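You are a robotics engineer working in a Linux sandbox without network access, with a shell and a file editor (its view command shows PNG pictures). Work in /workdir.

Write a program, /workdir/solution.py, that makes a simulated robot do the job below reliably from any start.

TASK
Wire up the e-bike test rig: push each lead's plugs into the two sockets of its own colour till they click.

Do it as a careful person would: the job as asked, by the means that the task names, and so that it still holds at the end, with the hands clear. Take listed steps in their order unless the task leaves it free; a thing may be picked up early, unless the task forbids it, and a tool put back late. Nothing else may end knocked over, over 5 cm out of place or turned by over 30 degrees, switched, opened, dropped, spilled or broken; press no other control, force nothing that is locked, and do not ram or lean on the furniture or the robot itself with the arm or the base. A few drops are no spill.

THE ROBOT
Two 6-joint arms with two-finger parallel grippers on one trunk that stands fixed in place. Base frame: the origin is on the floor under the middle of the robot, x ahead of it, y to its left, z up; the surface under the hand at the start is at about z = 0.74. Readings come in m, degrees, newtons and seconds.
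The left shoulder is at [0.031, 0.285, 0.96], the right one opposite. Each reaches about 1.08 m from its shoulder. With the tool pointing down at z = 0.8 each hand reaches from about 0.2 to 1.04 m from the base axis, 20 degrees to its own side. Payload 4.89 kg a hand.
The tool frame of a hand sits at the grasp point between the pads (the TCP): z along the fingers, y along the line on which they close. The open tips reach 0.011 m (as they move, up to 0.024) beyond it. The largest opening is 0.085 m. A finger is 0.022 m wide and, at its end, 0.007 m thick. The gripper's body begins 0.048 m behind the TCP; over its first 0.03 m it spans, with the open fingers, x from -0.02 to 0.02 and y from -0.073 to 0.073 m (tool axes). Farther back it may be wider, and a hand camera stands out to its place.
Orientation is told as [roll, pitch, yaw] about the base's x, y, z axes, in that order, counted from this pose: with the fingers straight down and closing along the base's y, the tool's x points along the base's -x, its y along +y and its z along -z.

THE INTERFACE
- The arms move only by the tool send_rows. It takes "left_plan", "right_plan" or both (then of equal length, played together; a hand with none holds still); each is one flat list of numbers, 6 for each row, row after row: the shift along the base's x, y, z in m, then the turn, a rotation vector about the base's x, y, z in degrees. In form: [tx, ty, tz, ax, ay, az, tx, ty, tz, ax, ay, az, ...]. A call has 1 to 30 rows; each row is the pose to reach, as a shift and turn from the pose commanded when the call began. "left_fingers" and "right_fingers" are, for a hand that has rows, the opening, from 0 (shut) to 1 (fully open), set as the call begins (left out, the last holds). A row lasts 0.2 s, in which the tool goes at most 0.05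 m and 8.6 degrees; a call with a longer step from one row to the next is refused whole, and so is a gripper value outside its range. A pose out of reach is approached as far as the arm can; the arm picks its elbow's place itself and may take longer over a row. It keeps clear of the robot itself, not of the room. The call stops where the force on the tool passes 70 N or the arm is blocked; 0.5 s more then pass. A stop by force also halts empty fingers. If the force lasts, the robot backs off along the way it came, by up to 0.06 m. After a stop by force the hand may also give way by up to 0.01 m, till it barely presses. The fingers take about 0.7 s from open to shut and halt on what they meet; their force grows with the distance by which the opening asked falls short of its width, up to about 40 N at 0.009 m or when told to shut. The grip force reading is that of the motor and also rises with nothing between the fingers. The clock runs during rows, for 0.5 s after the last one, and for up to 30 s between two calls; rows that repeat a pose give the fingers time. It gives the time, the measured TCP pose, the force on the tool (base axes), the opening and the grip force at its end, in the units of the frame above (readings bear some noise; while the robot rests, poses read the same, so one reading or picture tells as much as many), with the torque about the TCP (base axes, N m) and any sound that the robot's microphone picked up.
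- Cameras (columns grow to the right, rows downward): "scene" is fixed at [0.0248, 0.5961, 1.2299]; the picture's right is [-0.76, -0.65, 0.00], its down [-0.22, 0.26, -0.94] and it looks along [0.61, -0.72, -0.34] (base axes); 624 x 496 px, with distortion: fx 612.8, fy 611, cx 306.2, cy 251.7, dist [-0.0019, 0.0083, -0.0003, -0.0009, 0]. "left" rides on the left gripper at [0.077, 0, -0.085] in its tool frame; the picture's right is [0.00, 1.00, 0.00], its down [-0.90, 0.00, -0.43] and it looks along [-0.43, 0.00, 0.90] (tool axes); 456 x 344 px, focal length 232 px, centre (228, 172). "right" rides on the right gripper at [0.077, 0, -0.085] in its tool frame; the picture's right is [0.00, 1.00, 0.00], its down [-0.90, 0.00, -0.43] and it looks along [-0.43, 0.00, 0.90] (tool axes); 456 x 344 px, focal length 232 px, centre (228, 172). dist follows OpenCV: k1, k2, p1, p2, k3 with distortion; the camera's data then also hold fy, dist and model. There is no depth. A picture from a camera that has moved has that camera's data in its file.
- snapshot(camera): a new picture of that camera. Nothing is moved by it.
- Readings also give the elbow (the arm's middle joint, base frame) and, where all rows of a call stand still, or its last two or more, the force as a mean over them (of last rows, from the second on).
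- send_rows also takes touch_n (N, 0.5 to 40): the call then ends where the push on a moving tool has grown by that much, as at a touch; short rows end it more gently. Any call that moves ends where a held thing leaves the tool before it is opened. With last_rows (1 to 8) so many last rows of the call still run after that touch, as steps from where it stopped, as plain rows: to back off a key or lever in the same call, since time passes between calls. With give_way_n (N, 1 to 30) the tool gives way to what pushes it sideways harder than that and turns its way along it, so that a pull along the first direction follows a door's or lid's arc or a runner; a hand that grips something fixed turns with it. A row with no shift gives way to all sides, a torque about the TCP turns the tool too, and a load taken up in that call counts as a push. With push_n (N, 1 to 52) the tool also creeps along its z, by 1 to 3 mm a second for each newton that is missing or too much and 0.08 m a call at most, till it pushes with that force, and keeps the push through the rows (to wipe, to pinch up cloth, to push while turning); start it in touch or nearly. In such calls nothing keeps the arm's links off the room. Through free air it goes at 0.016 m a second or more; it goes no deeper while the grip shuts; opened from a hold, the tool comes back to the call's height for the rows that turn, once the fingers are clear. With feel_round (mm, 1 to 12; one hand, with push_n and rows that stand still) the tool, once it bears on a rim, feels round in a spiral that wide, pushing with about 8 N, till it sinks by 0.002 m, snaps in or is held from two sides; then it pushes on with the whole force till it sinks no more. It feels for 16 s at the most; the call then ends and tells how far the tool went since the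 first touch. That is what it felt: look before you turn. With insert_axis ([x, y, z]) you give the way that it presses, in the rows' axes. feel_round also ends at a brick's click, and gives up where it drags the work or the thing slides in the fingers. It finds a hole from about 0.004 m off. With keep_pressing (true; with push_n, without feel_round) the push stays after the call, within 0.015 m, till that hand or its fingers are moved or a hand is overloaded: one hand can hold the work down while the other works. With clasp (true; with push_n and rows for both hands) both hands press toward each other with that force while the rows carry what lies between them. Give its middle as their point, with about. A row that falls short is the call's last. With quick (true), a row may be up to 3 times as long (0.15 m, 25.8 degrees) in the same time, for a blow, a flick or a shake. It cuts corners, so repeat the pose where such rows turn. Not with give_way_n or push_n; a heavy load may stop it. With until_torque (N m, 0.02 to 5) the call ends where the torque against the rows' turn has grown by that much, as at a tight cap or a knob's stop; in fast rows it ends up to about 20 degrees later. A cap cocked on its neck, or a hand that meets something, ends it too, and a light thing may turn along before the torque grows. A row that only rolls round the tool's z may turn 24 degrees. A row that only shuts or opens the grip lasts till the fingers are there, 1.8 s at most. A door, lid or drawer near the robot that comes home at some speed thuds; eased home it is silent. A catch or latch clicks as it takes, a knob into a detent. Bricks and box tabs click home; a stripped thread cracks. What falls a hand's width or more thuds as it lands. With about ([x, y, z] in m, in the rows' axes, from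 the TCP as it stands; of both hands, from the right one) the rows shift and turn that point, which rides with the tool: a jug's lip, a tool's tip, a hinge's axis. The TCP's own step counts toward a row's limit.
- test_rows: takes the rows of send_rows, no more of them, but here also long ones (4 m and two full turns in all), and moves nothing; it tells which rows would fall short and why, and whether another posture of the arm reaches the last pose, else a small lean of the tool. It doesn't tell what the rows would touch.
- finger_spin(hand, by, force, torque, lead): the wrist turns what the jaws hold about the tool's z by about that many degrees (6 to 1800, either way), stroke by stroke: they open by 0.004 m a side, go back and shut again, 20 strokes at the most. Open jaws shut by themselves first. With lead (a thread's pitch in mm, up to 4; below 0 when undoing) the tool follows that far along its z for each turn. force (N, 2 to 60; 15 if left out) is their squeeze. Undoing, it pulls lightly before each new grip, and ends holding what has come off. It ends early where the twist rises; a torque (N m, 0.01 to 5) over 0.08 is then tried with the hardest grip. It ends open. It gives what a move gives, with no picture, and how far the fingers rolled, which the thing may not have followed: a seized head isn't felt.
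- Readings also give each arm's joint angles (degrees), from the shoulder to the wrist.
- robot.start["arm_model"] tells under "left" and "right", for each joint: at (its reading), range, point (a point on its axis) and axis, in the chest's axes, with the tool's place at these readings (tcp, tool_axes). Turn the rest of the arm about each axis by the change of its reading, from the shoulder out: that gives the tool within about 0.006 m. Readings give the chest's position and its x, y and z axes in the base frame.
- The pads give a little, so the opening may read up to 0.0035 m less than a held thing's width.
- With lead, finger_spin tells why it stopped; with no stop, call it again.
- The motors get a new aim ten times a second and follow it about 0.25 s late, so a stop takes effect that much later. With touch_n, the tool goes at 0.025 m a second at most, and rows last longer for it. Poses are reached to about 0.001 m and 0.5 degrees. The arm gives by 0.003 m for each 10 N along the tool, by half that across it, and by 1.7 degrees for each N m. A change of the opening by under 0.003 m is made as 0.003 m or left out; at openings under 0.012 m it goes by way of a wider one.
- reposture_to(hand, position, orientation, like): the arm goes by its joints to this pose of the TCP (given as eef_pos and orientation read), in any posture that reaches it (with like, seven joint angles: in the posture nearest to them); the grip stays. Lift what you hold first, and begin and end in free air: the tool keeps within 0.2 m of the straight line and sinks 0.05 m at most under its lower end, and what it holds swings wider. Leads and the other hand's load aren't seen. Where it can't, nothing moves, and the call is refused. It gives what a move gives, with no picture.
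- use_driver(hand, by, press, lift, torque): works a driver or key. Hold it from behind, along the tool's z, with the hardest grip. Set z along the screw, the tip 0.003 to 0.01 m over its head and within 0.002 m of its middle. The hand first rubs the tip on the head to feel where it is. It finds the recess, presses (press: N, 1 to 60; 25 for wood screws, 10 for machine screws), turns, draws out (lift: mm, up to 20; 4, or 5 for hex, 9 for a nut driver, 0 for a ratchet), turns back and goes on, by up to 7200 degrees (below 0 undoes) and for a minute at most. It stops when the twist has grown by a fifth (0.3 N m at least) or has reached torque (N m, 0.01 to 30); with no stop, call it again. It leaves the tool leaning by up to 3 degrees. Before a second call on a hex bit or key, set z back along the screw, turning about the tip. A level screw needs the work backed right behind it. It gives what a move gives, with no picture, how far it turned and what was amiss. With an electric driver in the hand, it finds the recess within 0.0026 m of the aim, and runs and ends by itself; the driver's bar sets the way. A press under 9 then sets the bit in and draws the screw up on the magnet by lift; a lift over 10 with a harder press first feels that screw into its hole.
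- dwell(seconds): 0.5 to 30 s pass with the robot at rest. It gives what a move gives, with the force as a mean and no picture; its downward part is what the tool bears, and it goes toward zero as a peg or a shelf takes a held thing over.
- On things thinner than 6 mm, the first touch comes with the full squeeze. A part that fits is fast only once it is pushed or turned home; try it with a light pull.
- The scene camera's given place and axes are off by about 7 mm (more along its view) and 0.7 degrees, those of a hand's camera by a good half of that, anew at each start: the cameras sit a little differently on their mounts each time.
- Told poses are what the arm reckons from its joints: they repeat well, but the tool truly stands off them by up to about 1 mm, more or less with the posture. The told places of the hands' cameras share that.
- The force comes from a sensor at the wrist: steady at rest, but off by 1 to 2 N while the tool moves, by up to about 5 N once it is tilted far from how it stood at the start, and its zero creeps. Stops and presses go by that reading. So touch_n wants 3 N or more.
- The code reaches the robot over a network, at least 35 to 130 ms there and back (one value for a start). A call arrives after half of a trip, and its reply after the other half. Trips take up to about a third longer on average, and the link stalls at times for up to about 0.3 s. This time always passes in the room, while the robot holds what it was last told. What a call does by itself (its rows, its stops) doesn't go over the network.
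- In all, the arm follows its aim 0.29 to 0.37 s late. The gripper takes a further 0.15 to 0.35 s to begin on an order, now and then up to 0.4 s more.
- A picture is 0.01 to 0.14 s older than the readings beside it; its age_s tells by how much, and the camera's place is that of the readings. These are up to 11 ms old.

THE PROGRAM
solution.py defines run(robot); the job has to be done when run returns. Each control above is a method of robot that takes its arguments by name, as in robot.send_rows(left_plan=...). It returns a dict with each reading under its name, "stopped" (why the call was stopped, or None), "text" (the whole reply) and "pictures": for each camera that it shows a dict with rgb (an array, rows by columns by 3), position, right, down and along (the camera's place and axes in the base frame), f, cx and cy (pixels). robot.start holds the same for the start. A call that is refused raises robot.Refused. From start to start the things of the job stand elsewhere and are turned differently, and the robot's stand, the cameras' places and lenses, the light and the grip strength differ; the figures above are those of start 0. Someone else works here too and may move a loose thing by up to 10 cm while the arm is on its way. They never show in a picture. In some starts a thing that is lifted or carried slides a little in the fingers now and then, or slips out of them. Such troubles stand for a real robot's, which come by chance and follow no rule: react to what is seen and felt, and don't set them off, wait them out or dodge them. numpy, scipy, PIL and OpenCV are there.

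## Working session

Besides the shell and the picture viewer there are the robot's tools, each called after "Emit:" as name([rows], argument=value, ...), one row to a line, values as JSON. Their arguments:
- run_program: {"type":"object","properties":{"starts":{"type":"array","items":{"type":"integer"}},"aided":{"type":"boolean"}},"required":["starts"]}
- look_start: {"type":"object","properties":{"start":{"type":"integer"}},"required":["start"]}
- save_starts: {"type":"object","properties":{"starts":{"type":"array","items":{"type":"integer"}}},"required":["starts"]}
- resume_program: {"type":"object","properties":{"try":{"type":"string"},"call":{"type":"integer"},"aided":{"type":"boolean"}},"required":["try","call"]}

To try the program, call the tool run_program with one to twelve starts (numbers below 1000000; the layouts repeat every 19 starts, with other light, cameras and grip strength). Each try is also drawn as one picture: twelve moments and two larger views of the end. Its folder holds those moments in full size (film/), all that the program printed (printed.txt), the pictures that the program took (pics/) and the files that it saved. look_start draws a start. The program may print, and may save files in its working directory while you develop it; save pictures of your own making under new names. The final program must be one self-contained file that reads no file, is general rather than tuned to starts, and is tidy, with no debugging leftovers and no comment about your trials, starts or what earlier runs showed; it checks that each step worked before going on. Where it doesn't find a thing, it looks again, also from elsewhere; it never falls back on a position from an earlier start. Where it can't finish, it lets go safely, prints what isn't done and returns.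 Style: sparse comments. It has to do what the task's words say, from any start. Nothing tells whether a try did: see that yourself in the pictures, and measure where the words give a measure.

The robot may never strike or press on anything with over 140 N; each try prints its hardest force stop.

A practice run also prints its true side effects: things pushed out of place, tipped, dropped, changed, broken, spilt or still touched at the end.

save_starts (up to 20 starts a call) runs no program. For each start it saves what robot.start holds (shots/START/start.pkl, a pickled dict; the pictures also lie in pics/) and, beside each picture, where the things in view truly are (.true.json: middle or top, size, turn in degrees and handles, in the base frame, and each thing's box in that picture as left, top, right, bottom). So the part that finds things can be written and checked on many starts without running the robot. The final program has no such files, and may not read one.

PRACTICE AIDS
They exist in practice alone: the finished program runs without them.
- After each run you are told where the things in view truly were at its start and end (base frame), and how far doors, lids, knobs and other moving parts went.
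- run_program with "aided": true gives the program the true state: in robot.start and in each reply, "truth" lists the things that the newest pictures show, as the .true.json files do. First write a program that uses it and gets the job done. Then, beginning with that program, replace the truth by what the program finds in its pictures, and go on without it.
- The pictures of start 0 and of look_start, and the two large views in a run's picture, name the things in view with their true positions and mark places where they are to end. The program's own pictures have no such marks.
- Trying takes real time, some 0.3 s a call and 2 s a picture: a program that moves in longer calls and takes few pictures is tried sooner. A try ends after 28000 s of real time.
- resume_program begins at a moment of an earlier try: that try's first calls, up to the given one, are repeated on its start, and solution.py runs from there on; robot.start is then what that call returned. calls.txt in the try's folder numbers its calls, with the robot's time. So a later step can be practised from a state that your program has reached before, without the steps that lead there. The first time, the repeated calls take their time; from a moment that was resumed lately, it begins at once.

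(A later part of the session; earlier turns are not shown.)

View /workdir/view/scene0.png

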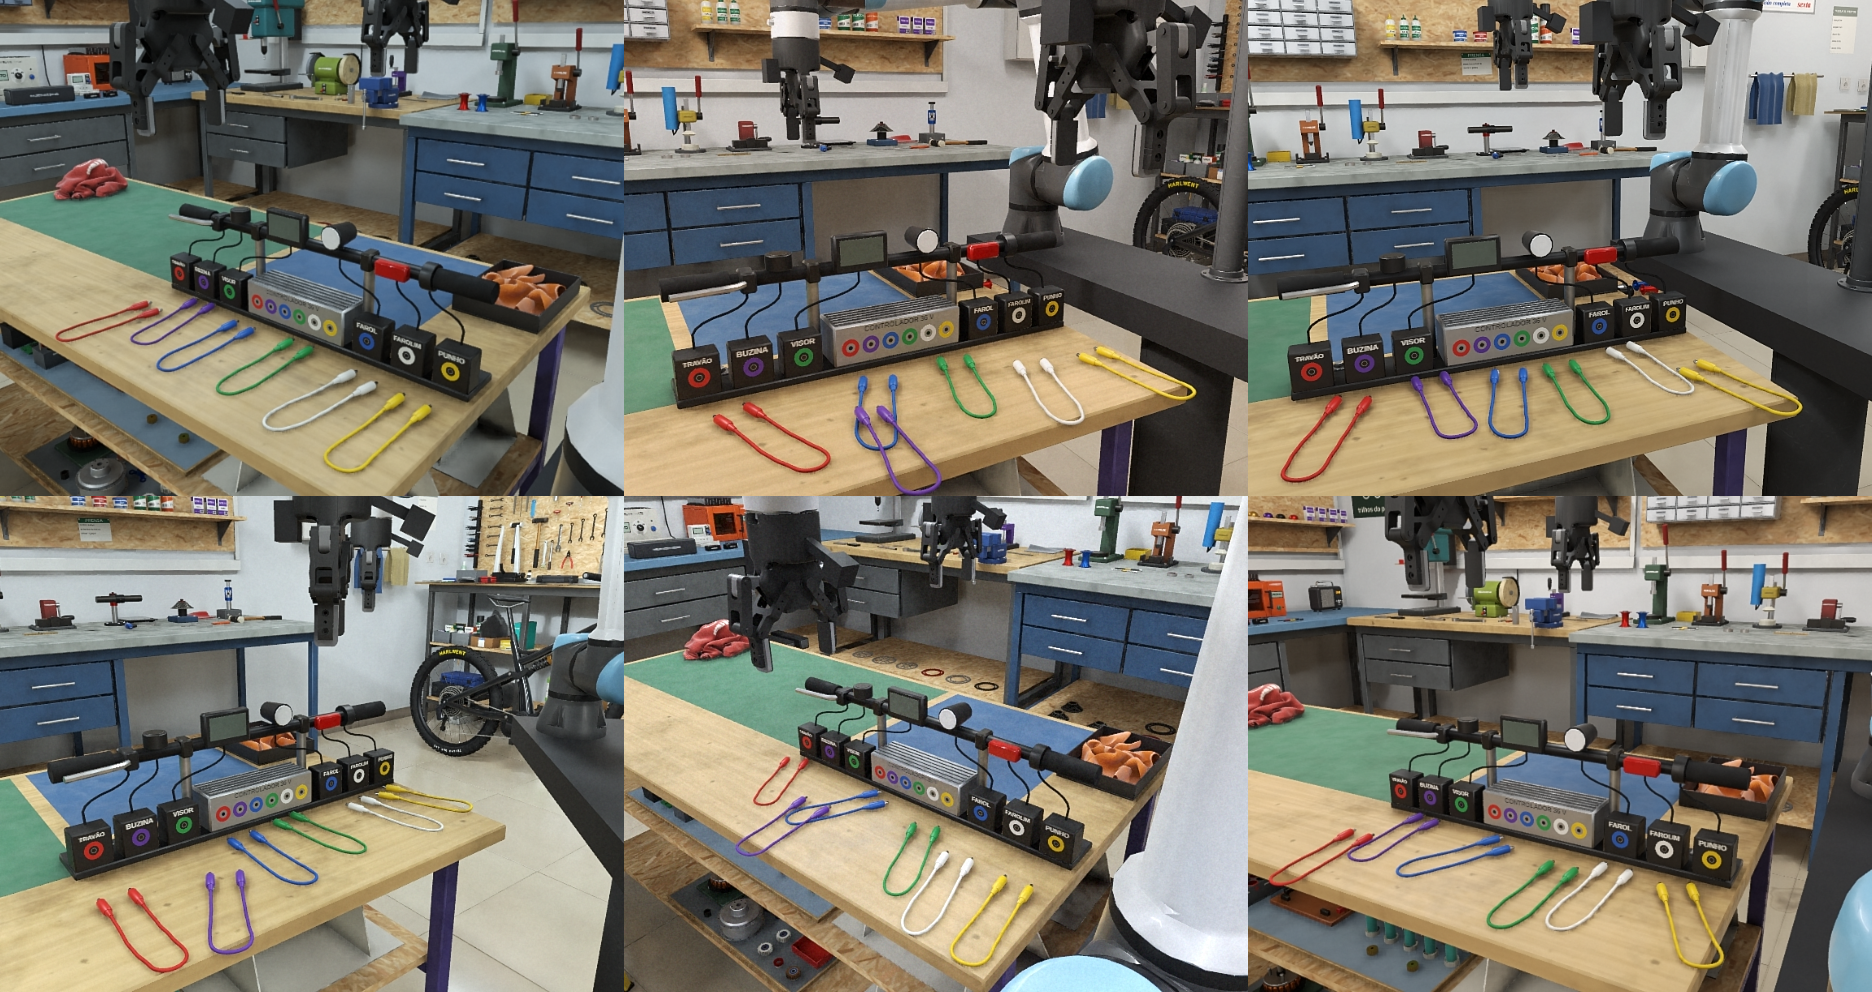

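View /workdir/view/scene1.png

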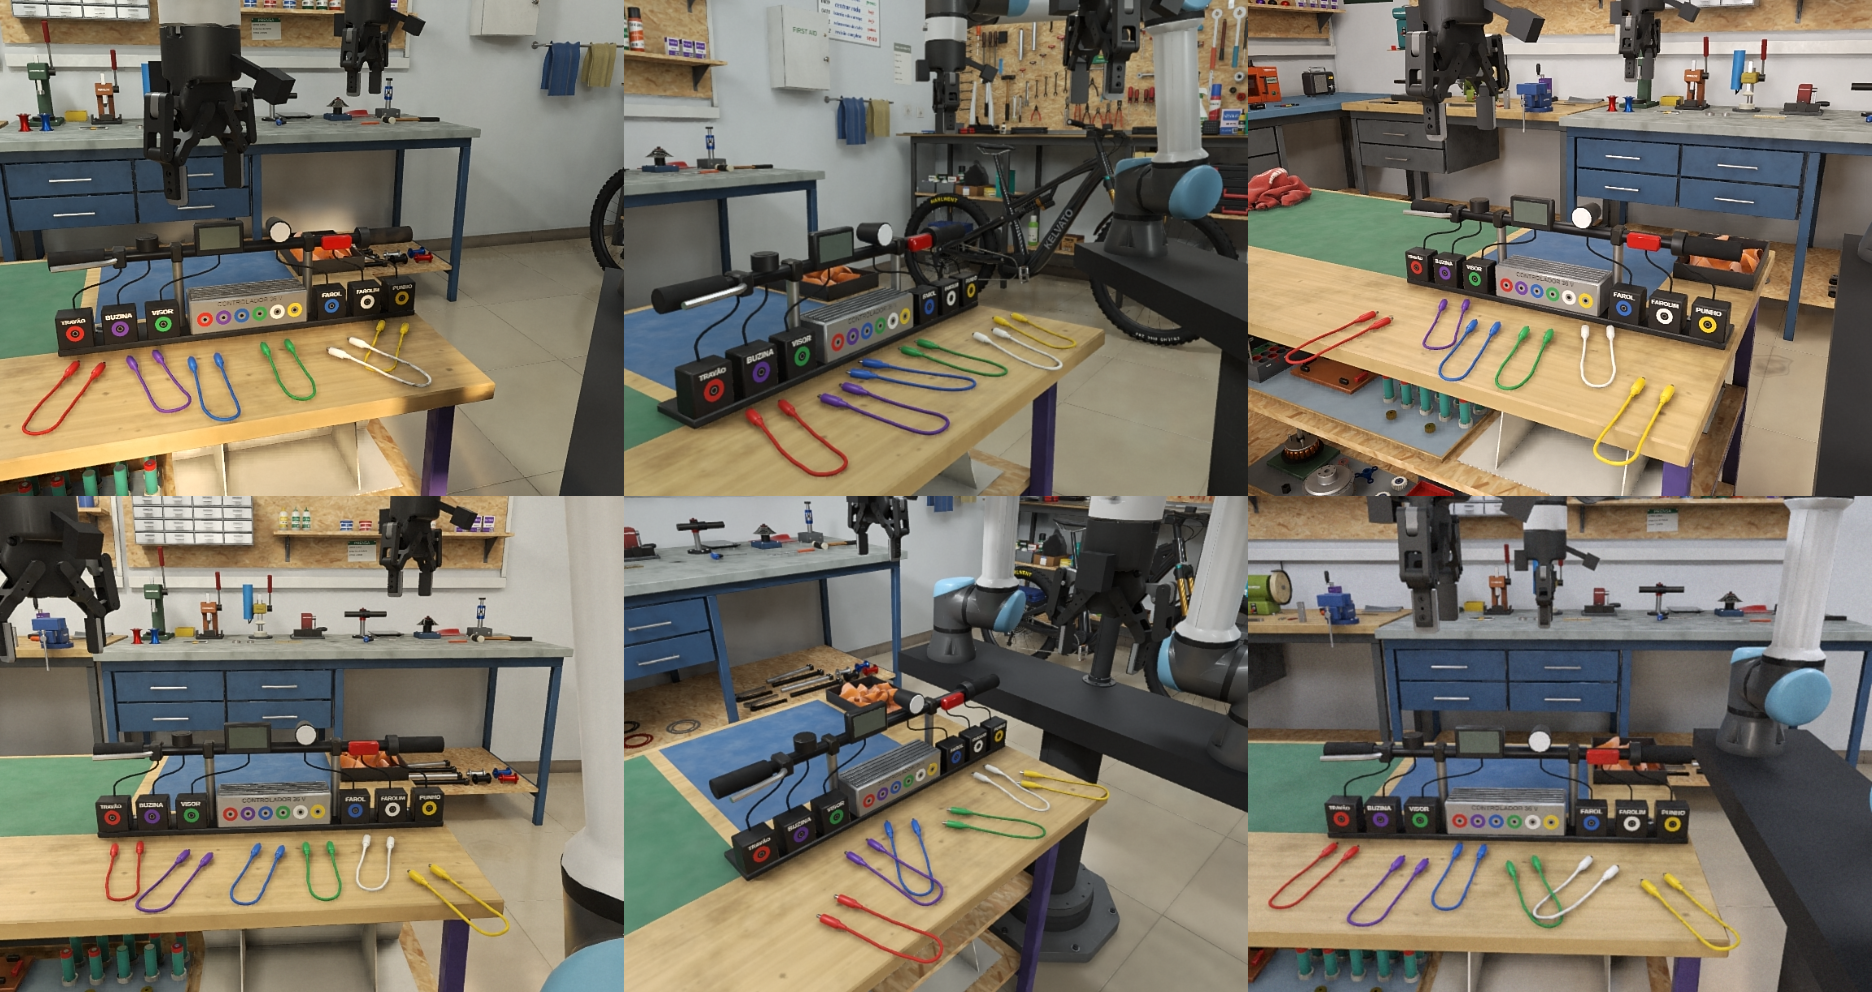

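View /workdir/view/scene2.png

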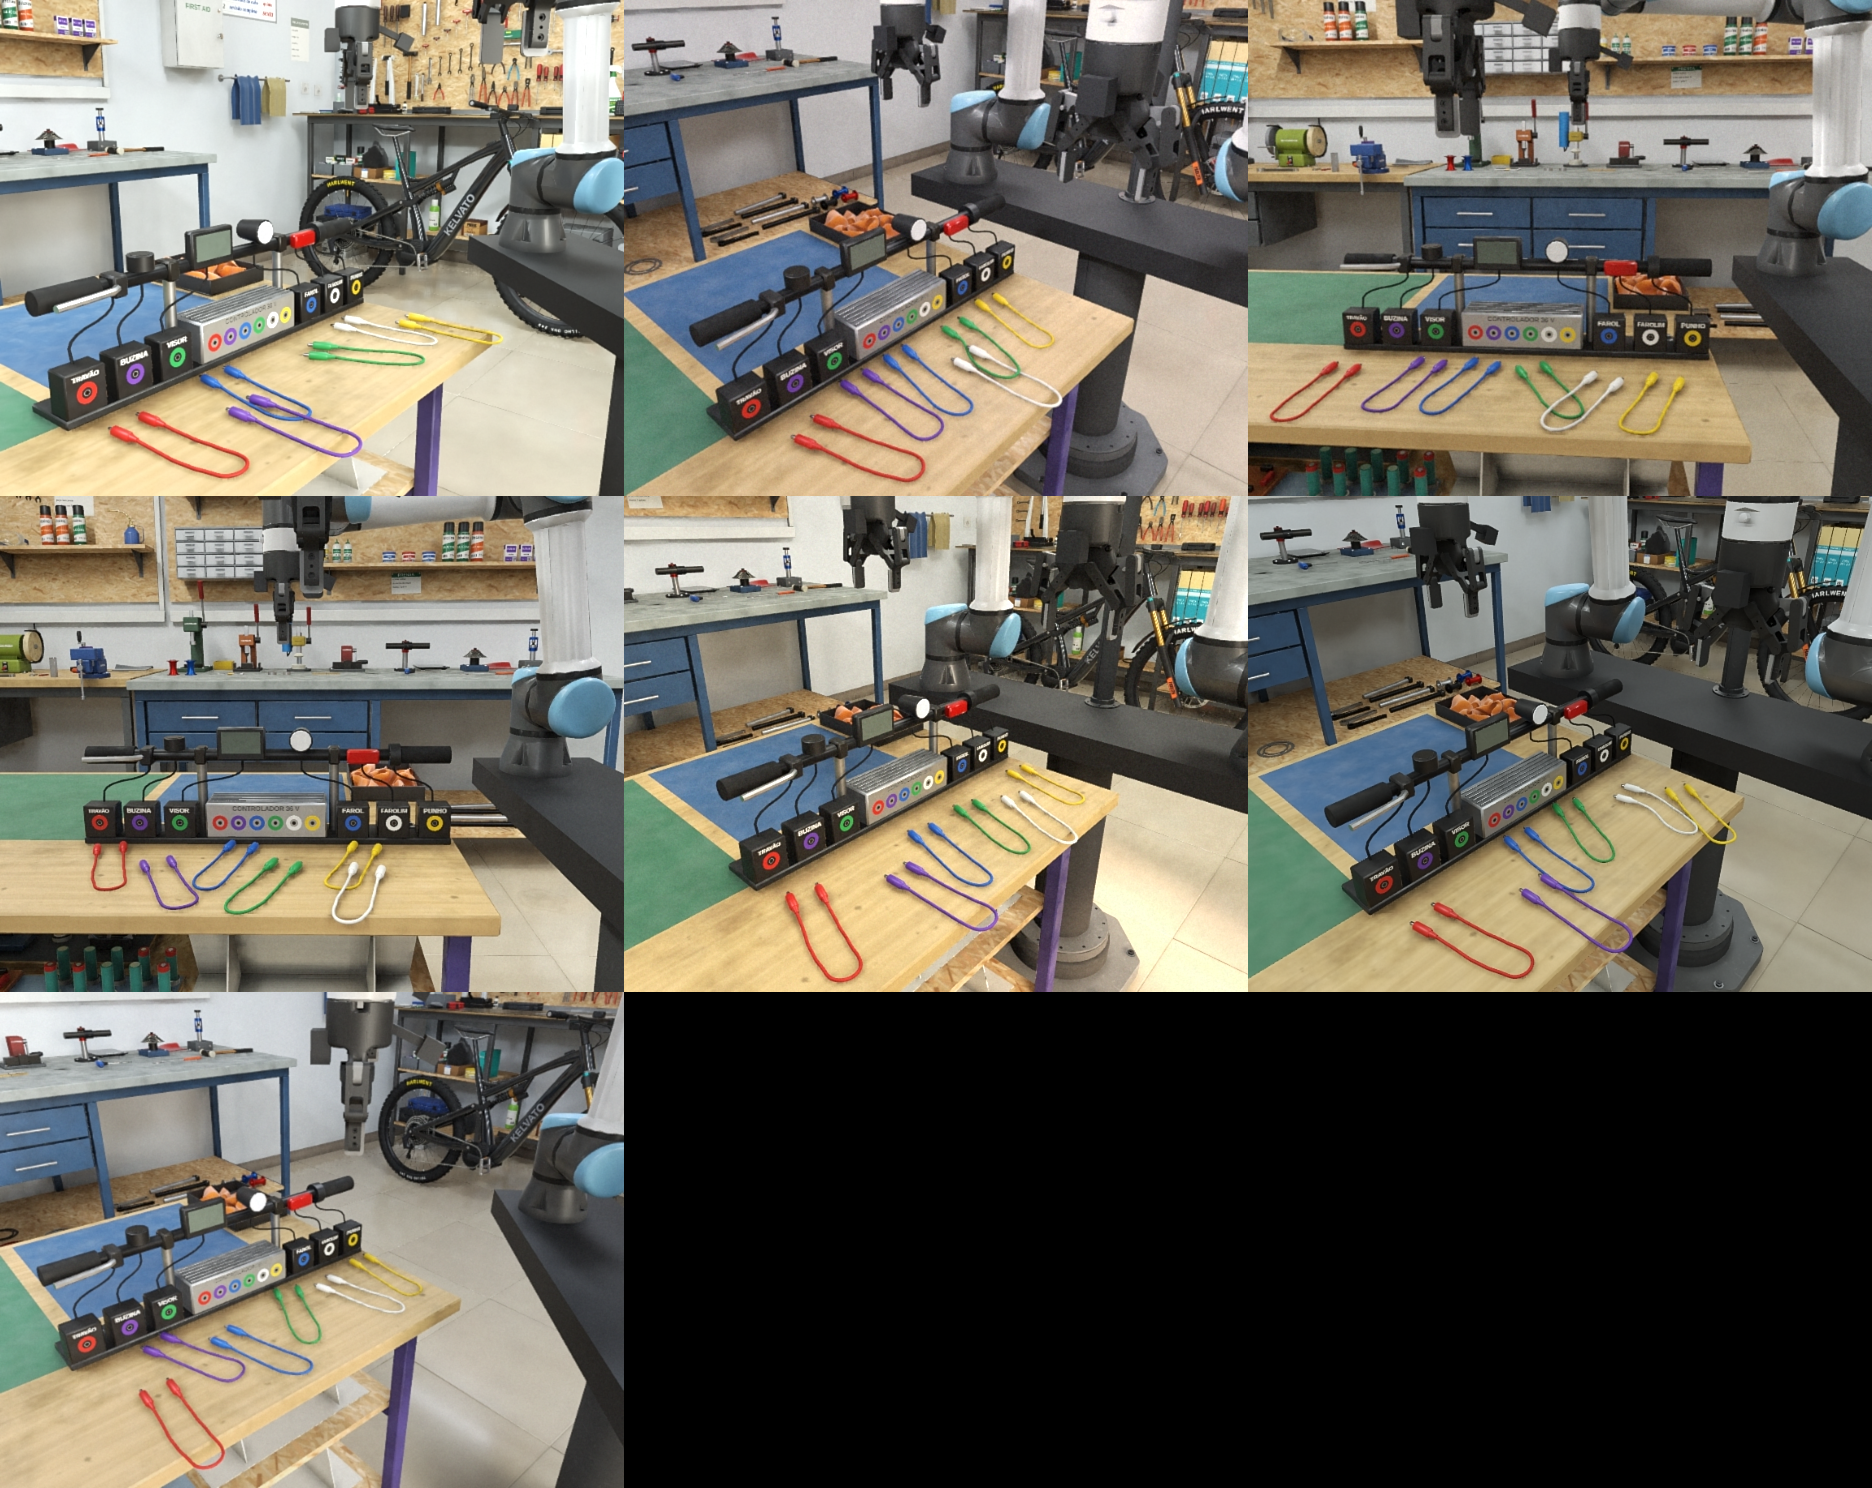

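```bash
cd /workdir; python3 -c "
import json,pickle
for i in range(19):
    T={}
    for c in ['scene','left','right']:
        for t in json.load(open(f'shots/{i}/pics/000_{c}.true.json'))['things']:
            T[(t['name'],tuple(t['centre']))]=t
    d=pickle.load(open(f'shots/{i}/start.pkl','rb'))
    print(i,d['left_eef_pos'],d['right_eef_pos'],d['pictures']['scene']['position'],d['pictures']['left']['f'],d['pictures']['right']['f'])
    for k,t in sorted(T.items()):
        if 'plug' in k[0]: print('    ',k[0],t['centre'],t.get('yaw'),t.get('tilt'),t.get('size'))
        elif 'lead' not in k[0]: print('   ??',t)
" | head -150
```

```text
0 [0.5305, 0.1809, 1.1386] [0.5187, -0.2126, 1.176] [0.0248 0.5961 1.2299] 232.4 232.4
     blue plug [0.689, -0.051, 0.746] 178.0 90 [0.013, 0.013, 0.05]
     blue plug [0.731, -0.052, 0.746] 178.0 90 [0.013, 0.013, 0.05]
     green plug [0.569, -0.062, 0.746] 179.0 90 [0.013, 0.013, 0.05]
     green plug [0.611, -0.063, 0.746] 179.0 90 [0.013, 0.013, 0.05]
     purple plug [0.812, -0.076, 0.746] -171.0 90 [0.013, 0.013, 0.05]
     purple plug [0.854, -0.07, 0.746] -171.0 90 [0.013, 0.013, 0.05]
     red plug [0.876, 0.002, 0.746] 169.0 90 [0.013, 0.013, 0.05]
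     red plug [0.918, -0.005, 0.746] 169.0 90 [0.013, 0.013, 0.05]
     white plug [0.436, -0.038, 0.746] 169.0 90 [0.013, 0.013, 0.05]
     white plug [0.477, -0.046, 0.746] 169.0 90 [0.013, 0.013, 0.05]
1 [0.6006, 0.3755, 1.0914] [0.6534, -0.279, 1.0762] [0.953  0.7667 1.1421] 232.4 232.4
     blue plug [0.624, 0.016, 0.746] 156.0 90 [0.013, 0.013, 0.05]
     blue plug [0.664, 0.0, 0.746] 155.0 90 [0.013, 0.013, 0.05]
     green plug [0.493, 0.005, 0.746] 164.0 90 [0.013, 0.013, 0.05]
     green plug [0.533, -0.007, 0.746] 164.0 90 [0.013, 0.013, 0.05]
     purple plug [0.67, 0.094, 0.747] -180.0 88 [0.013, 0.013, 0.05]
     purple plug [0.7, 0.09, 0.751] 177.0 90 [0.013, 0.013, 0.05]
     red plug [0.815, 0.004, 0.746] -159.0 90 [0.013, 0.013, 0.05]
     red plug [0.854, 0.019, 0.746] -159.0 90 [0.013, 0.013, 0.05]
     white plug [0.398, 0.072, 0.746] 161.0 90 [0.013, 0.013, 0.05]
     white plug [0.438, 0.059, 0.746] 161.0 90 [0.013, 0.013, 0.05]
2 [0.5182, 0.2117, 1.1103] [0.5092, -0.2345, 1.1733] [0.8307 0.779  1.1325] 232.4 232.4
     blue plug [0.582, 0.005, 0.746] 163.0 90 [0.013, 0.013, 0.05]
     blue plug [0.623, -0.007, 0.746] 163.0 90 [0.013, 0.013, 0.05]
     green plug [0.5, 0.008, 0.746] 176.0 90 [0.013, 0.013, 0.05]
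     green plug [0.542, 0.005, 0.746] 176.0 90 [0.013, 0.013, 0.05]
     purple plug [0.69, -0.029, 0.746] -177.0 90 [0.013, 0.013, 0.05]
     purple plug [0.732, -0.028, 0.746] -177.0 90 [0.013, 0.013, 0.05]
     red plug [0.808, 0.008, 0.746] 156.0 90 [0.013, 0.013, 0.05]
     red plug [0.846, -0.009, 0.746] 156.0 90 [0.013, 0.013, 0.05]
     white plug [0.381, -0.022, 0.746] -168.0 90 [0.013, 0.013, 0.05]
     white plug [0.422, -0.013, 0.746] -168.0 90 [0.013, 0.013, 0.05]
3 [0.5566, 0.3662, 1.1048] [0.5327, -0.1745, 1.0992] [0.4986 0.9561 1.1718] 232.4 232.4
     blue plug [0.694, 0.119, 0.746] -134.0 90 [0.013, 0.013, 0.05]
     blue plug [0.723, 0.149, 0.746] -134.0 90 [0.013, 0.013, 0.05]
     green plug [0.64, 0.032, 0.746] -124.0 90 [0.013, 0.013, 0.05]
     green plug [0.664, 0.067, 0.746] -124.0 90 [0.013, 0.013, 0.05]
     purple plug [0.69, 0.253, 0.746] -162.0 90 [0.013, 0.013, 0.05]
     purple plug [0.73, 0.265, 0.746] -162.0 90 [0.013, 0.013, 0.05]
     red plug [0.816, 0.316, 0.746] -135.0 90 [0.013, 0.013, 0.05]
     red plug [0.846, 0.346, 0.746] -135.0 90 [0.013, 0.013, 0.05]
     white plug [0.519, -0.059, 0.746] -121.0 90 [0.013, 0.013, 0.05]
     white plug [0.54, -0.022, 0.746] -121.0 90 [0.013, 0.013, 0.05]
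4 [0.5107, 0.2311, 1.1117] [0.5999, -0.193, 1.1316] [0.01   0.6261 1.3007] 232.4 232.4
     blue plug [0.623, -0.001, 0.746] 150.0 90 [0.013, 0.013, 0.05]
     blue plug [0.659, -0.022, 0.746] 150.0 90 [0.013, 0.013, 0.05]
     green plug [0.482, 0.004, 0.746] -157.0 90 [0.013, 0.013, 0.05]
     green plug [0.521, 0.021, 0.746] -157.0 90 [0.013, 0.013, 0.05]
     purple plug [0.683, 0.079, 0.747] -179.0 88 [0.013, 0.013, 0.05]
     purple plug [0.741, 0.082, 0.746] -172.0 90 [0.013, 0.013, 0.05]
     red plug [0.852, -0.025, 0.746] -153.0 90 [0.013, 0.013, 0.05]
     red plug [0.889, -0.006, 0.746] -153.0 90 [0.013, 0.013, 0.05]
     white plug [0.39, 0.043, 0.746] -166.0 90 [0.013, 0.013, 0.05]
     white plug [0.43, 0.053, 0.746] -166.0 90 [0.013, 0.013, 0.05]
5 [0.5171, 0.2154, 1.17] [0.6217, -0.2823, 1.1463] [0.1145 0.7241 1.1893] 232.4 232.4
     blue plug [0.609, 0.008, 0.746] 148.0 90 [0.013, 0.013, 0.05]
     blue plug [0.644, -0.015, 0.746] 148.0 90 [0.013, 0.013, 0.05]
     green plug [0.476, 0.024, 0.746] 178.0 90 [0.013, 0.013, 0.05]
     green plug [0.518, 0.023, 0.746] 178.0 90 [0.013, 0.013, 0.05]
     purple plug [0.774, -0.018, 0.746] 170.0 90 [0.013, 0.013, 0.05]
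     purple plug [0.816, -0.026, 0.746] 170.0 90 [0.013, 0.013, 0.05]
     red plug [0.831, 0.081, 0.746] -179.0 90 [0.013, 0.013, 0.05]
     red plug [0.873, 0.082, 0.746] -179.0 90 [0.013, 0.013, 0.05]
     white plug [0.402, -0.007, 0.746] 176.0 90 [0.013, 0.013, 0.05]
     white plug [0.444, -0.009, 0.746] 176.0 90 [0.013, 0.013, 0.05]
6 [0.5268, 0.3012, 1.087] [0.5691, -0.1895, 1.1627] [0.1449 0.7731 1.2126] 232.4 232.4
     blue plug [0.683, 0.095, 0.746] -132.0 90 [0.013, 0.013, 0.05]
     blue plug [0.711, 0.126, 0.746] -132.0 90 [0.013, 0.013, 0.05]
     green plug [0.61, -0.005, 0.746] -133.0 90 [0.013, 0.013, 0.05]
     green plug [0.638, 0.026, 0.746] -133.0 90 [0.013, 0.013, 0.05]
     purple plug [0.775, 0.135, 0.746] -121.0 90 [0.013, 0.013, 0.05]
     purple plug [0.797, 0.171, 0.746] -121.0 90 [0.013, 0.013, 0.05]
     red plug [0.825, 0.214, 0.746] -156.0 90 [0.013, 0.013, 0.05]
     red plug [0.864, 0.231, 0.746] -156.0 90 [0.013, 0.013, 0.05]
     white plug [0.513, -0.072, 0.747] -106.0 87 [0.013, 0.013, 0.05]
     white plug [0.527, -0.021, 0.747] -102.0 87 [0.013, 0.013, 0.05]
7 [0.4919, 0.2693, 1.1313] [0.5803, -0.1864, 1.0944] [0.7854 0.9271 1.0892] 232.4 232.4
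     blue plug [0.737, 0.084, 0.746] -118.0 90 [0.013, 0.013, 0.05]
     blue plug [0.756, 0.121, 0.746] -118.0 90 [0.013, 0.013, 0.05]
     green plug [0.646, 0.012, 0.746] -135.0 90 [0.013, 0.013, 0.05]
     green plug [0.675, 0.042, 0.746] -135.0 90 [0.013, 0.013, 0.05]
     purple plug [0.769, 0.17, 0.746] -131.0 90 [0.013, 0.013, 0.05]
     purple plug [0.797, 0.201, 0.746] -131.0 90 [0.013, 0.013, 0.05]
     red plug [0.853, 0.215, 0.746] -152.0 90 [0.013, 0.013, 0.05]
     red plug [0.89, 0.235, 0.746] -152.0 90 [0.013, 0.013, 0.05]
     white plug [0.511, -0.021, 0.746] -156.0 90 [0.013, 0.013, 0.05]
     white plug [0.549, -0.004, 0.746] -156.0 90 [0.013, 0.013, 0.05]
8 [0.5612, 0.3094, 1.1154] [0.53, -0.1832, 1.1495] [0.1896 0.8221 1.1916] 232.4 232.4
     blue plug [0.671, 0.099, 0.746] -166.0 90 [0.013, 0.013, 0.05]
     blue plug [0.711, 0.11, 0.746] -166.0 90 [0.013, 0.013, 0.05]
     green plug [0.578, 0.084, 0.746] -167.0 90 [0.013, 0.013, 0.05]
     green plug [0.619, 0.093, 0.746] -167.0 90 [0.013, 0.013, 0.05]
     purple plug [0.77, 0.043, 0.746] -155.0 90 [0.013, 0.013, 0.05]
     purple plug [0.808, 0.061, 0.746] -155.0 90 [0.013, 0.013, 0.05]
     red plug [0.858, 0.168, 0.746] 169.0 90 [0.013, 0.013, 0.05]
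     red plug [0.899, 0.16, 0.746] 169.0 90 [0.013, 0.013, 0.05]
     white plug [0.491, 0.027, 0.746] -157.0 90 [0.013, 0.013, 0.05]
     white plug [0.529, 0.044, 0.746] -157.0 90 [0.013, 0.013, 0.05]
9 [0.6421, 0.3631, 1.1226] [0.5359, -0.1657, 1.1769] [0.0572 0.6522 1.1864] 232.4 232.4
     blue plug [0.661, 0.009, 0.746] -150.0 90 [0.013, 0.013, 0.05]
     blue plug [0.697, 0.029, 0.746] -150.0 90 [0.013, 0.013, 0.05]
     green plug [0.606, -0.06, 0.746] -136.0 90 [0.013, 0.013, 0.05]
     green plug [0.636, -0.031, 0.746] -136.0 90 [0.013, 0.013, 0.05]
     purple plug [0.735, 0.107, 0.746] -154.0 90 [0.013, 0.013, 0.05]
     purple plug [0.773, 0.125, 0.746] -154.0 90 [0.013, 0.013, 0.05]
     red plug [0.855, 0.153, 0.746] -126.0 90 [0.013, 0.013, 0.05]
     red plug [0.88, 0.187, 0.746] -126.0 90 [0.013, 0.013, 0.05]
     white plug [0.538, -0.143, 0.746] -151.0 90 [0.013, 0.013, 0.05]
     white plug [0.574, -0.123, 0.746] -151.0 90 [0.013, 0.013, 0.05]
10 [0.602, 0.3267, 1.1158] [0.5323, -0.176, 1.169] [1.1492 0.5991 1.3131] 232.4 232.4
     blue plug [0.67, 0.078, 0.746] 150.0 90 [0.013, 0.013, 0.05]
     blue plug [0.71, 0.05, 0.746] 150.0 90 [0.013, 0.013, 0.05]
     green plug [0.579, 0.099, 0.746] -146.0 90 [0.013, 0.013, 0.05]
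     green plug [0.614, 0.122, 0.746] -146.0 90 [0.013, 0.013, 0.05]
     purple plug [0.755, 0.069, 0.747] -176.0 87 [0.013, 0.013, 0.05]
     purple plug [0.799, 0.071, 0.746] -172.0 90 [0.013, 0.013, 0.05]
     red plug [0.864, 0.139, 0.746] -160.0 90 [0.013, 0.013, 0.05]
     red plug [0.903, 0.153, 0.746] -160.0 90 [0.013, 0.013, 0.05]
     white plug [0.418, 0.045, 0.746] -175.0 90 [0.013, 0.013, 0.05]
     white plug [0.46, 0.049, 0.746] -175.0 90 [0.013, 0.013, 0.05]
11 [0.5933, 0.2856, 1.1721] [0.5165, -0.2189, 1.1102] [0.4585 0.8531 1.2328] 232.4 232.4
     blue plug [0.615, -0.006, 0.746] 176.0 90 [0.013, 0.013, 0.05]
     blue plug [0.657, -0.009, 0.746] 176.0 90 [0.013, 0.013, 0.05]
     green plug [0.521, 0.027, 0.747] -164.0 87 [0.013, 0.013, 0.05]
     green plug [0.56, 0.046, 0.746] -162.0 90 [0.013, 0.013, 0.05]
     purple plug [0.705, 0.044, 0.746] 169.0 90 [0.013, 0.013, 0.05]
     purple plug [0.746, 0.036, 0.746] 169.0 90 [0.013, 0.013, 0.05]
     red plug [0.834, 0.006, 0.746] 167.0 90 [0.013, 0.013, 0.05]
     red plug [0.875, -0.004, 0.746] 167.0 90 [0.013, 0.013, 0.05]
     white plug [0.401, 0.052, 0.746] 147.0 90 [0.013, 0.013, 0.05]
     white plug [0.441, 0.025, 0.746] 152.0 90 [0.013, 0.013, 0.05]
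12 [0.4953, 0.3612, 1.1709] [0.5429, -0.1396, 1.1248] [0.7532 0.9595 1.1245] 232.4 232.4
     blue plug [0.761, 0.108, 0.746] -140.0 90 [0.013, 0.013, 0.05]
     blue plug [0.794, 0.135, 0.746] -141.0 90 [0.013, 0.013, 0.05]
     green plug [0.62, 0.021, 0.746] -106.0 90 [0.013, 0.013, 0.05]
     green plug [0.632, 0.062, 0.746] -106.0 90 [0.013, 0.013, 0.05]
     purple plug [0.727, 0.204, 0.747] -133.0 87 [0.013, 0.013, 0.05]
     purple plug [0.753, 0.235, 0.746] -133.0 90 [0.013, 0.013, 0.05]
     red plug [0.862, 0.235, 0.746] -130.0 90 [0.013, 0.013, 0.05]
     red plug [0.889, 0.267, 0.746] -130.0 90 [0.013, 0.013, 0.05]
     white plug [0.548, -0.093, 0.746] -126.0 90 [0.013, 0.013, 0.05]
     white plug [0.573, -0.059, 0.746] -126.0 90 [0.013, 0.013, 0.05]
13 [0.6521, 0.2464, 1.0916] [0.5221, -0.2039, 1.1087] [1.2229 0.5213 1.3   ] 232.4 232.4
     blue plug [0.706, -0.019, 0.746] 170.0 90 [0.013, 0.013, 0.05]
     blue plug [0.744, -0.022, 0.746] 171.0 90 [0.013, 0.013, 0.05]
     green plug [0.576, -0.004, 0.746] 175.0 90 [0.013, 0.013, 0.05]
     green plug [0.618, -0.007, 0.746] 175.0 90 [0.013, 0.013, 0.05]
     purple plug [0.789, -0.019, 0.746] -178.0 90 [0.013, 0.013, 0.05]
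     purple plug [0.829, -0.023, 0.746] -178.0 90 [0.013, 0.013, 0.05]
```

```bash
cd /workdir; python3 -c "
from PIL import Image
import pickle
W=Image.new('RGB',(456*4,344*4))
for k in range(8):
    p=pickle.load(open(f'shots/{k}/start.pkl','rb'))['pictures']
    W.paste(Image.fromarray(p['right']['rgb']),(456*2*(k%2),344*(k//2)))
    W.paste(Image.fromarray(p['left']['rgb']),(456*2*(k%2)+456,344*(k//2)))
W.save('view/hands.png')
im=Image.fromarray(pickle.load(open('shots/1/start.pkl','rb'))['pictures']['scene']['rgb']).crop((30,220,600,496)).resize((570*3,276*3),Image.LANCZOS); im.save('view/z.png')
"
```

```text
(no output)
```

View /workdir/view/hands.png

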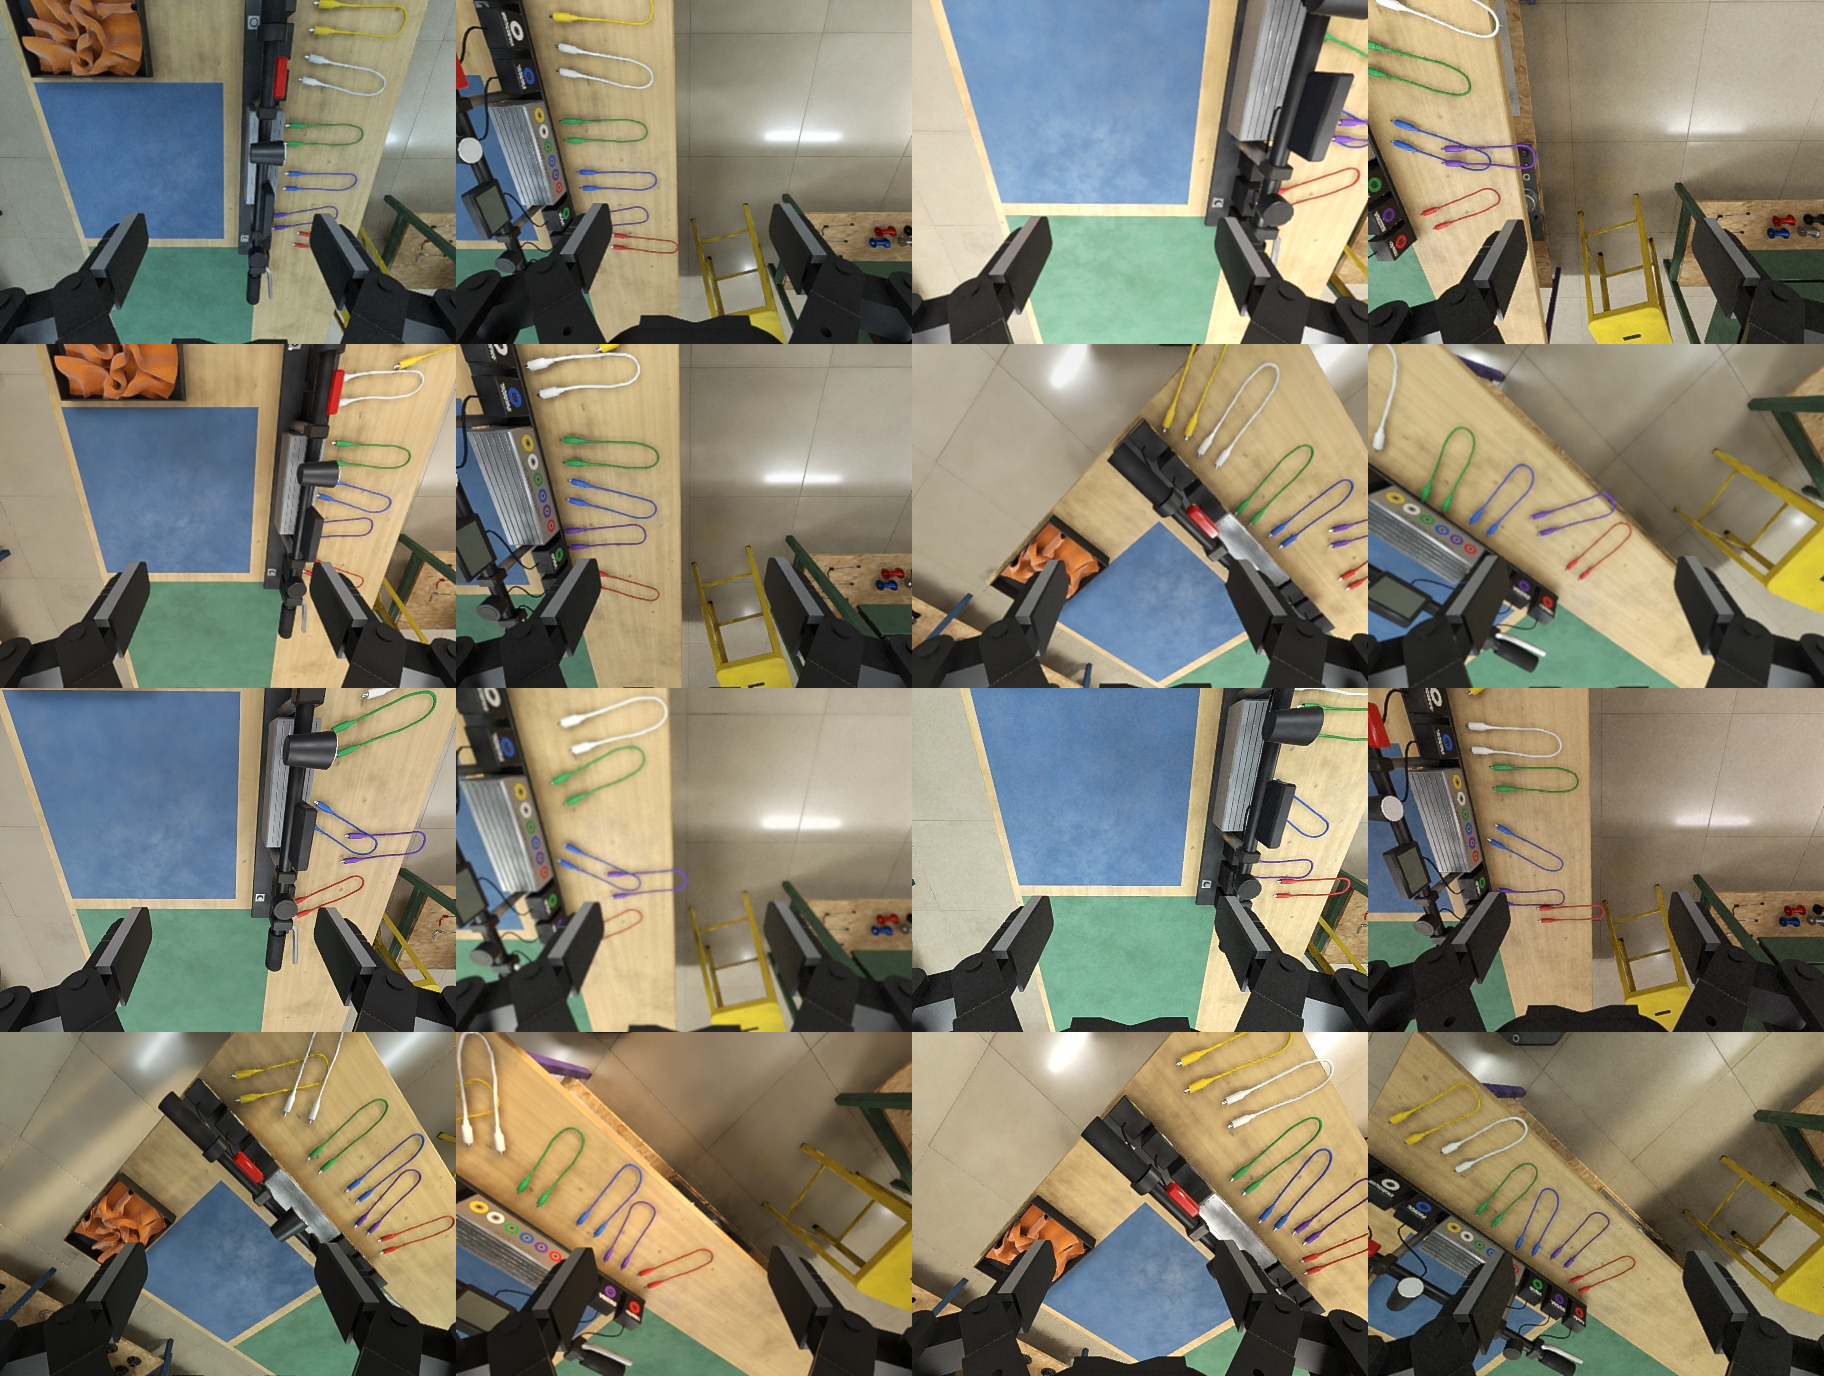

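View /workdir/view/z.png

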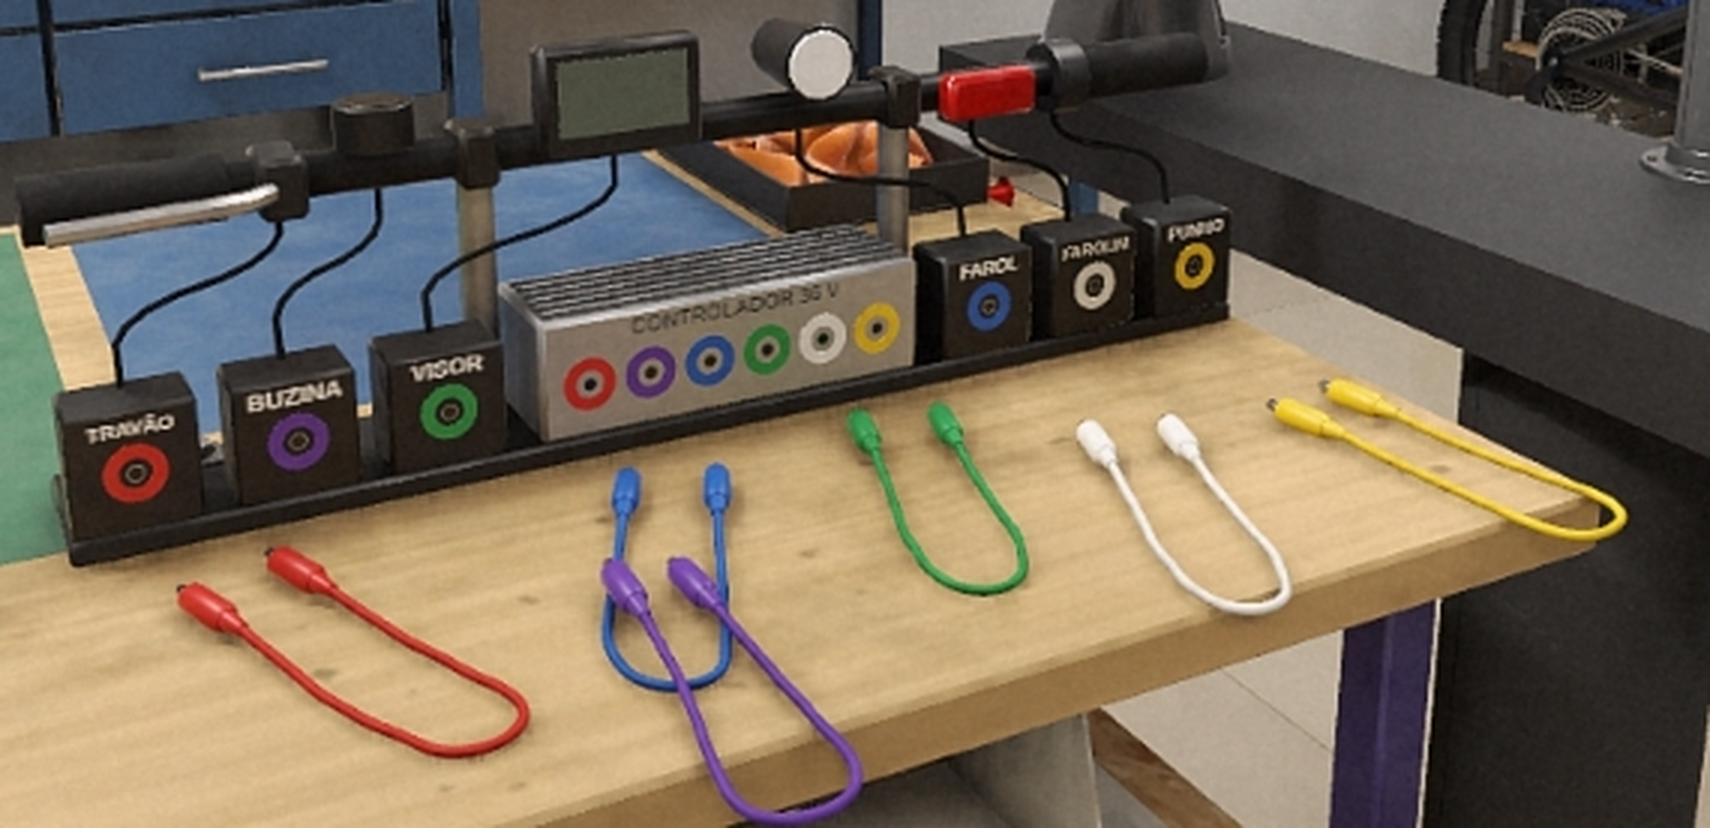

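```bash
mkdir -p /workdir/dev && cd /workdir/dev && cat > lib0.py <<'EOF'
import numpy as np, cv2, pickle, time
from scipy.spatial.transform import Rotation as Rot
R0=np.diag([-1.,1.,-1.])
def rot_of(o): return Rot.from_euler('xyz',o,degrees=True).as_matrix()@R0
def tool_rot(heading,tilt):
    """heading: direction (deg) in which the tool's -x points; tilt: fingers lean toward the heading."""
    return Rot.from_euler('z',heading,degrees=True).as_matrix()@Rot.from_euler('y',-tilt,degrees=True).as_matrix()@R0
class Arm:
    def __init__(s,robot,hand='left'):
        s.r=robot; s.h=hand; s.take(robot.start); s.sync(); s.n=0
    def take(s,rep):
        s.rep=rep; s.p=np.array(rep[s.h+'_eef_pos']); s.R=rot_of(rep[s.h+'_orientation']); s.f=np.array(rep[s.h+'_ft_force']); s.w=rep[s.h+'_grip_width']
    def sync(s): s.cp=s.p.copy(); s.cR=s.R.copy()
    def rows(s,p,R,step=0.04,turn=8,n=None):
        d=np.asarray(p)-s.cp; rv=Rot.from_matrix(R@s.cR.T).as_rotvec(degrees=True)
        n=n or int(max(1,np.ceil(np.linalg.norm(d)/step),np.ceil(np.linalg.norm(rv)/turn)))
        return [np.r_[d,rv]*(i+1)/n for i in range(n)]
    def go(s,p=None,R=None,step=0.04,fingers=None,hold=0,n=None,**kw):
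        p=s.cp if p is None else np.asarray(p,float); R=s.cR if R is None else R
        rows=s.rows(p,R,step,n=n); rows+= [rows[-1]]*hold
        a={s.h+'_plan':[float(v) for v in np.ravel(rows)]}
        if fingers is not None: a[s.h+'_fingers']=float(fingers)
        rep=s.r.send_rows(**a,**kw); s.take(rep)
        if rep['stopped'] or 'push_n' in kw: s.sync()
        else: s.cp=p.copy(); s.cR=R.copy()
        return rep
    def snap(s,name=None,cam=None):
        rep=s.r.snapshot(camera=cam or s.h); pic=rep['pictures'][cam or s.h]
        if name: pickle.dump(dict(pic=pic,p=s.p,R=s.R,w=s.w,truth=rep.get('truth')),open(name+'.pkl','wb'))
        return pic
EOF
cat > e1.py <<'EOF'
def run(robot):
    A=Arm(robot)
    print(robot.start.keys())
    t=time.time()
    rep=A.go([0.62,0.10,0.98],tool_rot(-90,15))
    print(time.time()-t, rep.keys(), rep['text'], list(rep.get('pictures',{}).keys()))
    t=time.time(); rep=robot.snapshot(camera='left'); print(time.time()-t,rep.keys(),rep['text'],rep.get('truth'))
    A.snap('v0')
    k=1
    for x in [0.88,0.76,0.64,0.52,0.40]:
        rep=A.go([x,-0.02,0.82],tool_rot(-90,40),hold=1); print(x,A.p,rep['left_orientation'],rep['left_joint angles'],rep['stopped'])
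        A.snap(f'v{k}'); k+=1
    for x in [0.40,0.52,0.64,0.76,0.88]:
        rep=A.go([x,-0.06,0.79],tool_rot(-90,30),hold=1); print(x,A.p,rep['left_orientation'],rep['left_joint angles'],rep['stopped'])
        A.snap(f'v{k}'); k+=1
    A.snap('s0','scene')
EOF
cat lib0.py e1.py > ../solution.py
```

```text
(no output)
```

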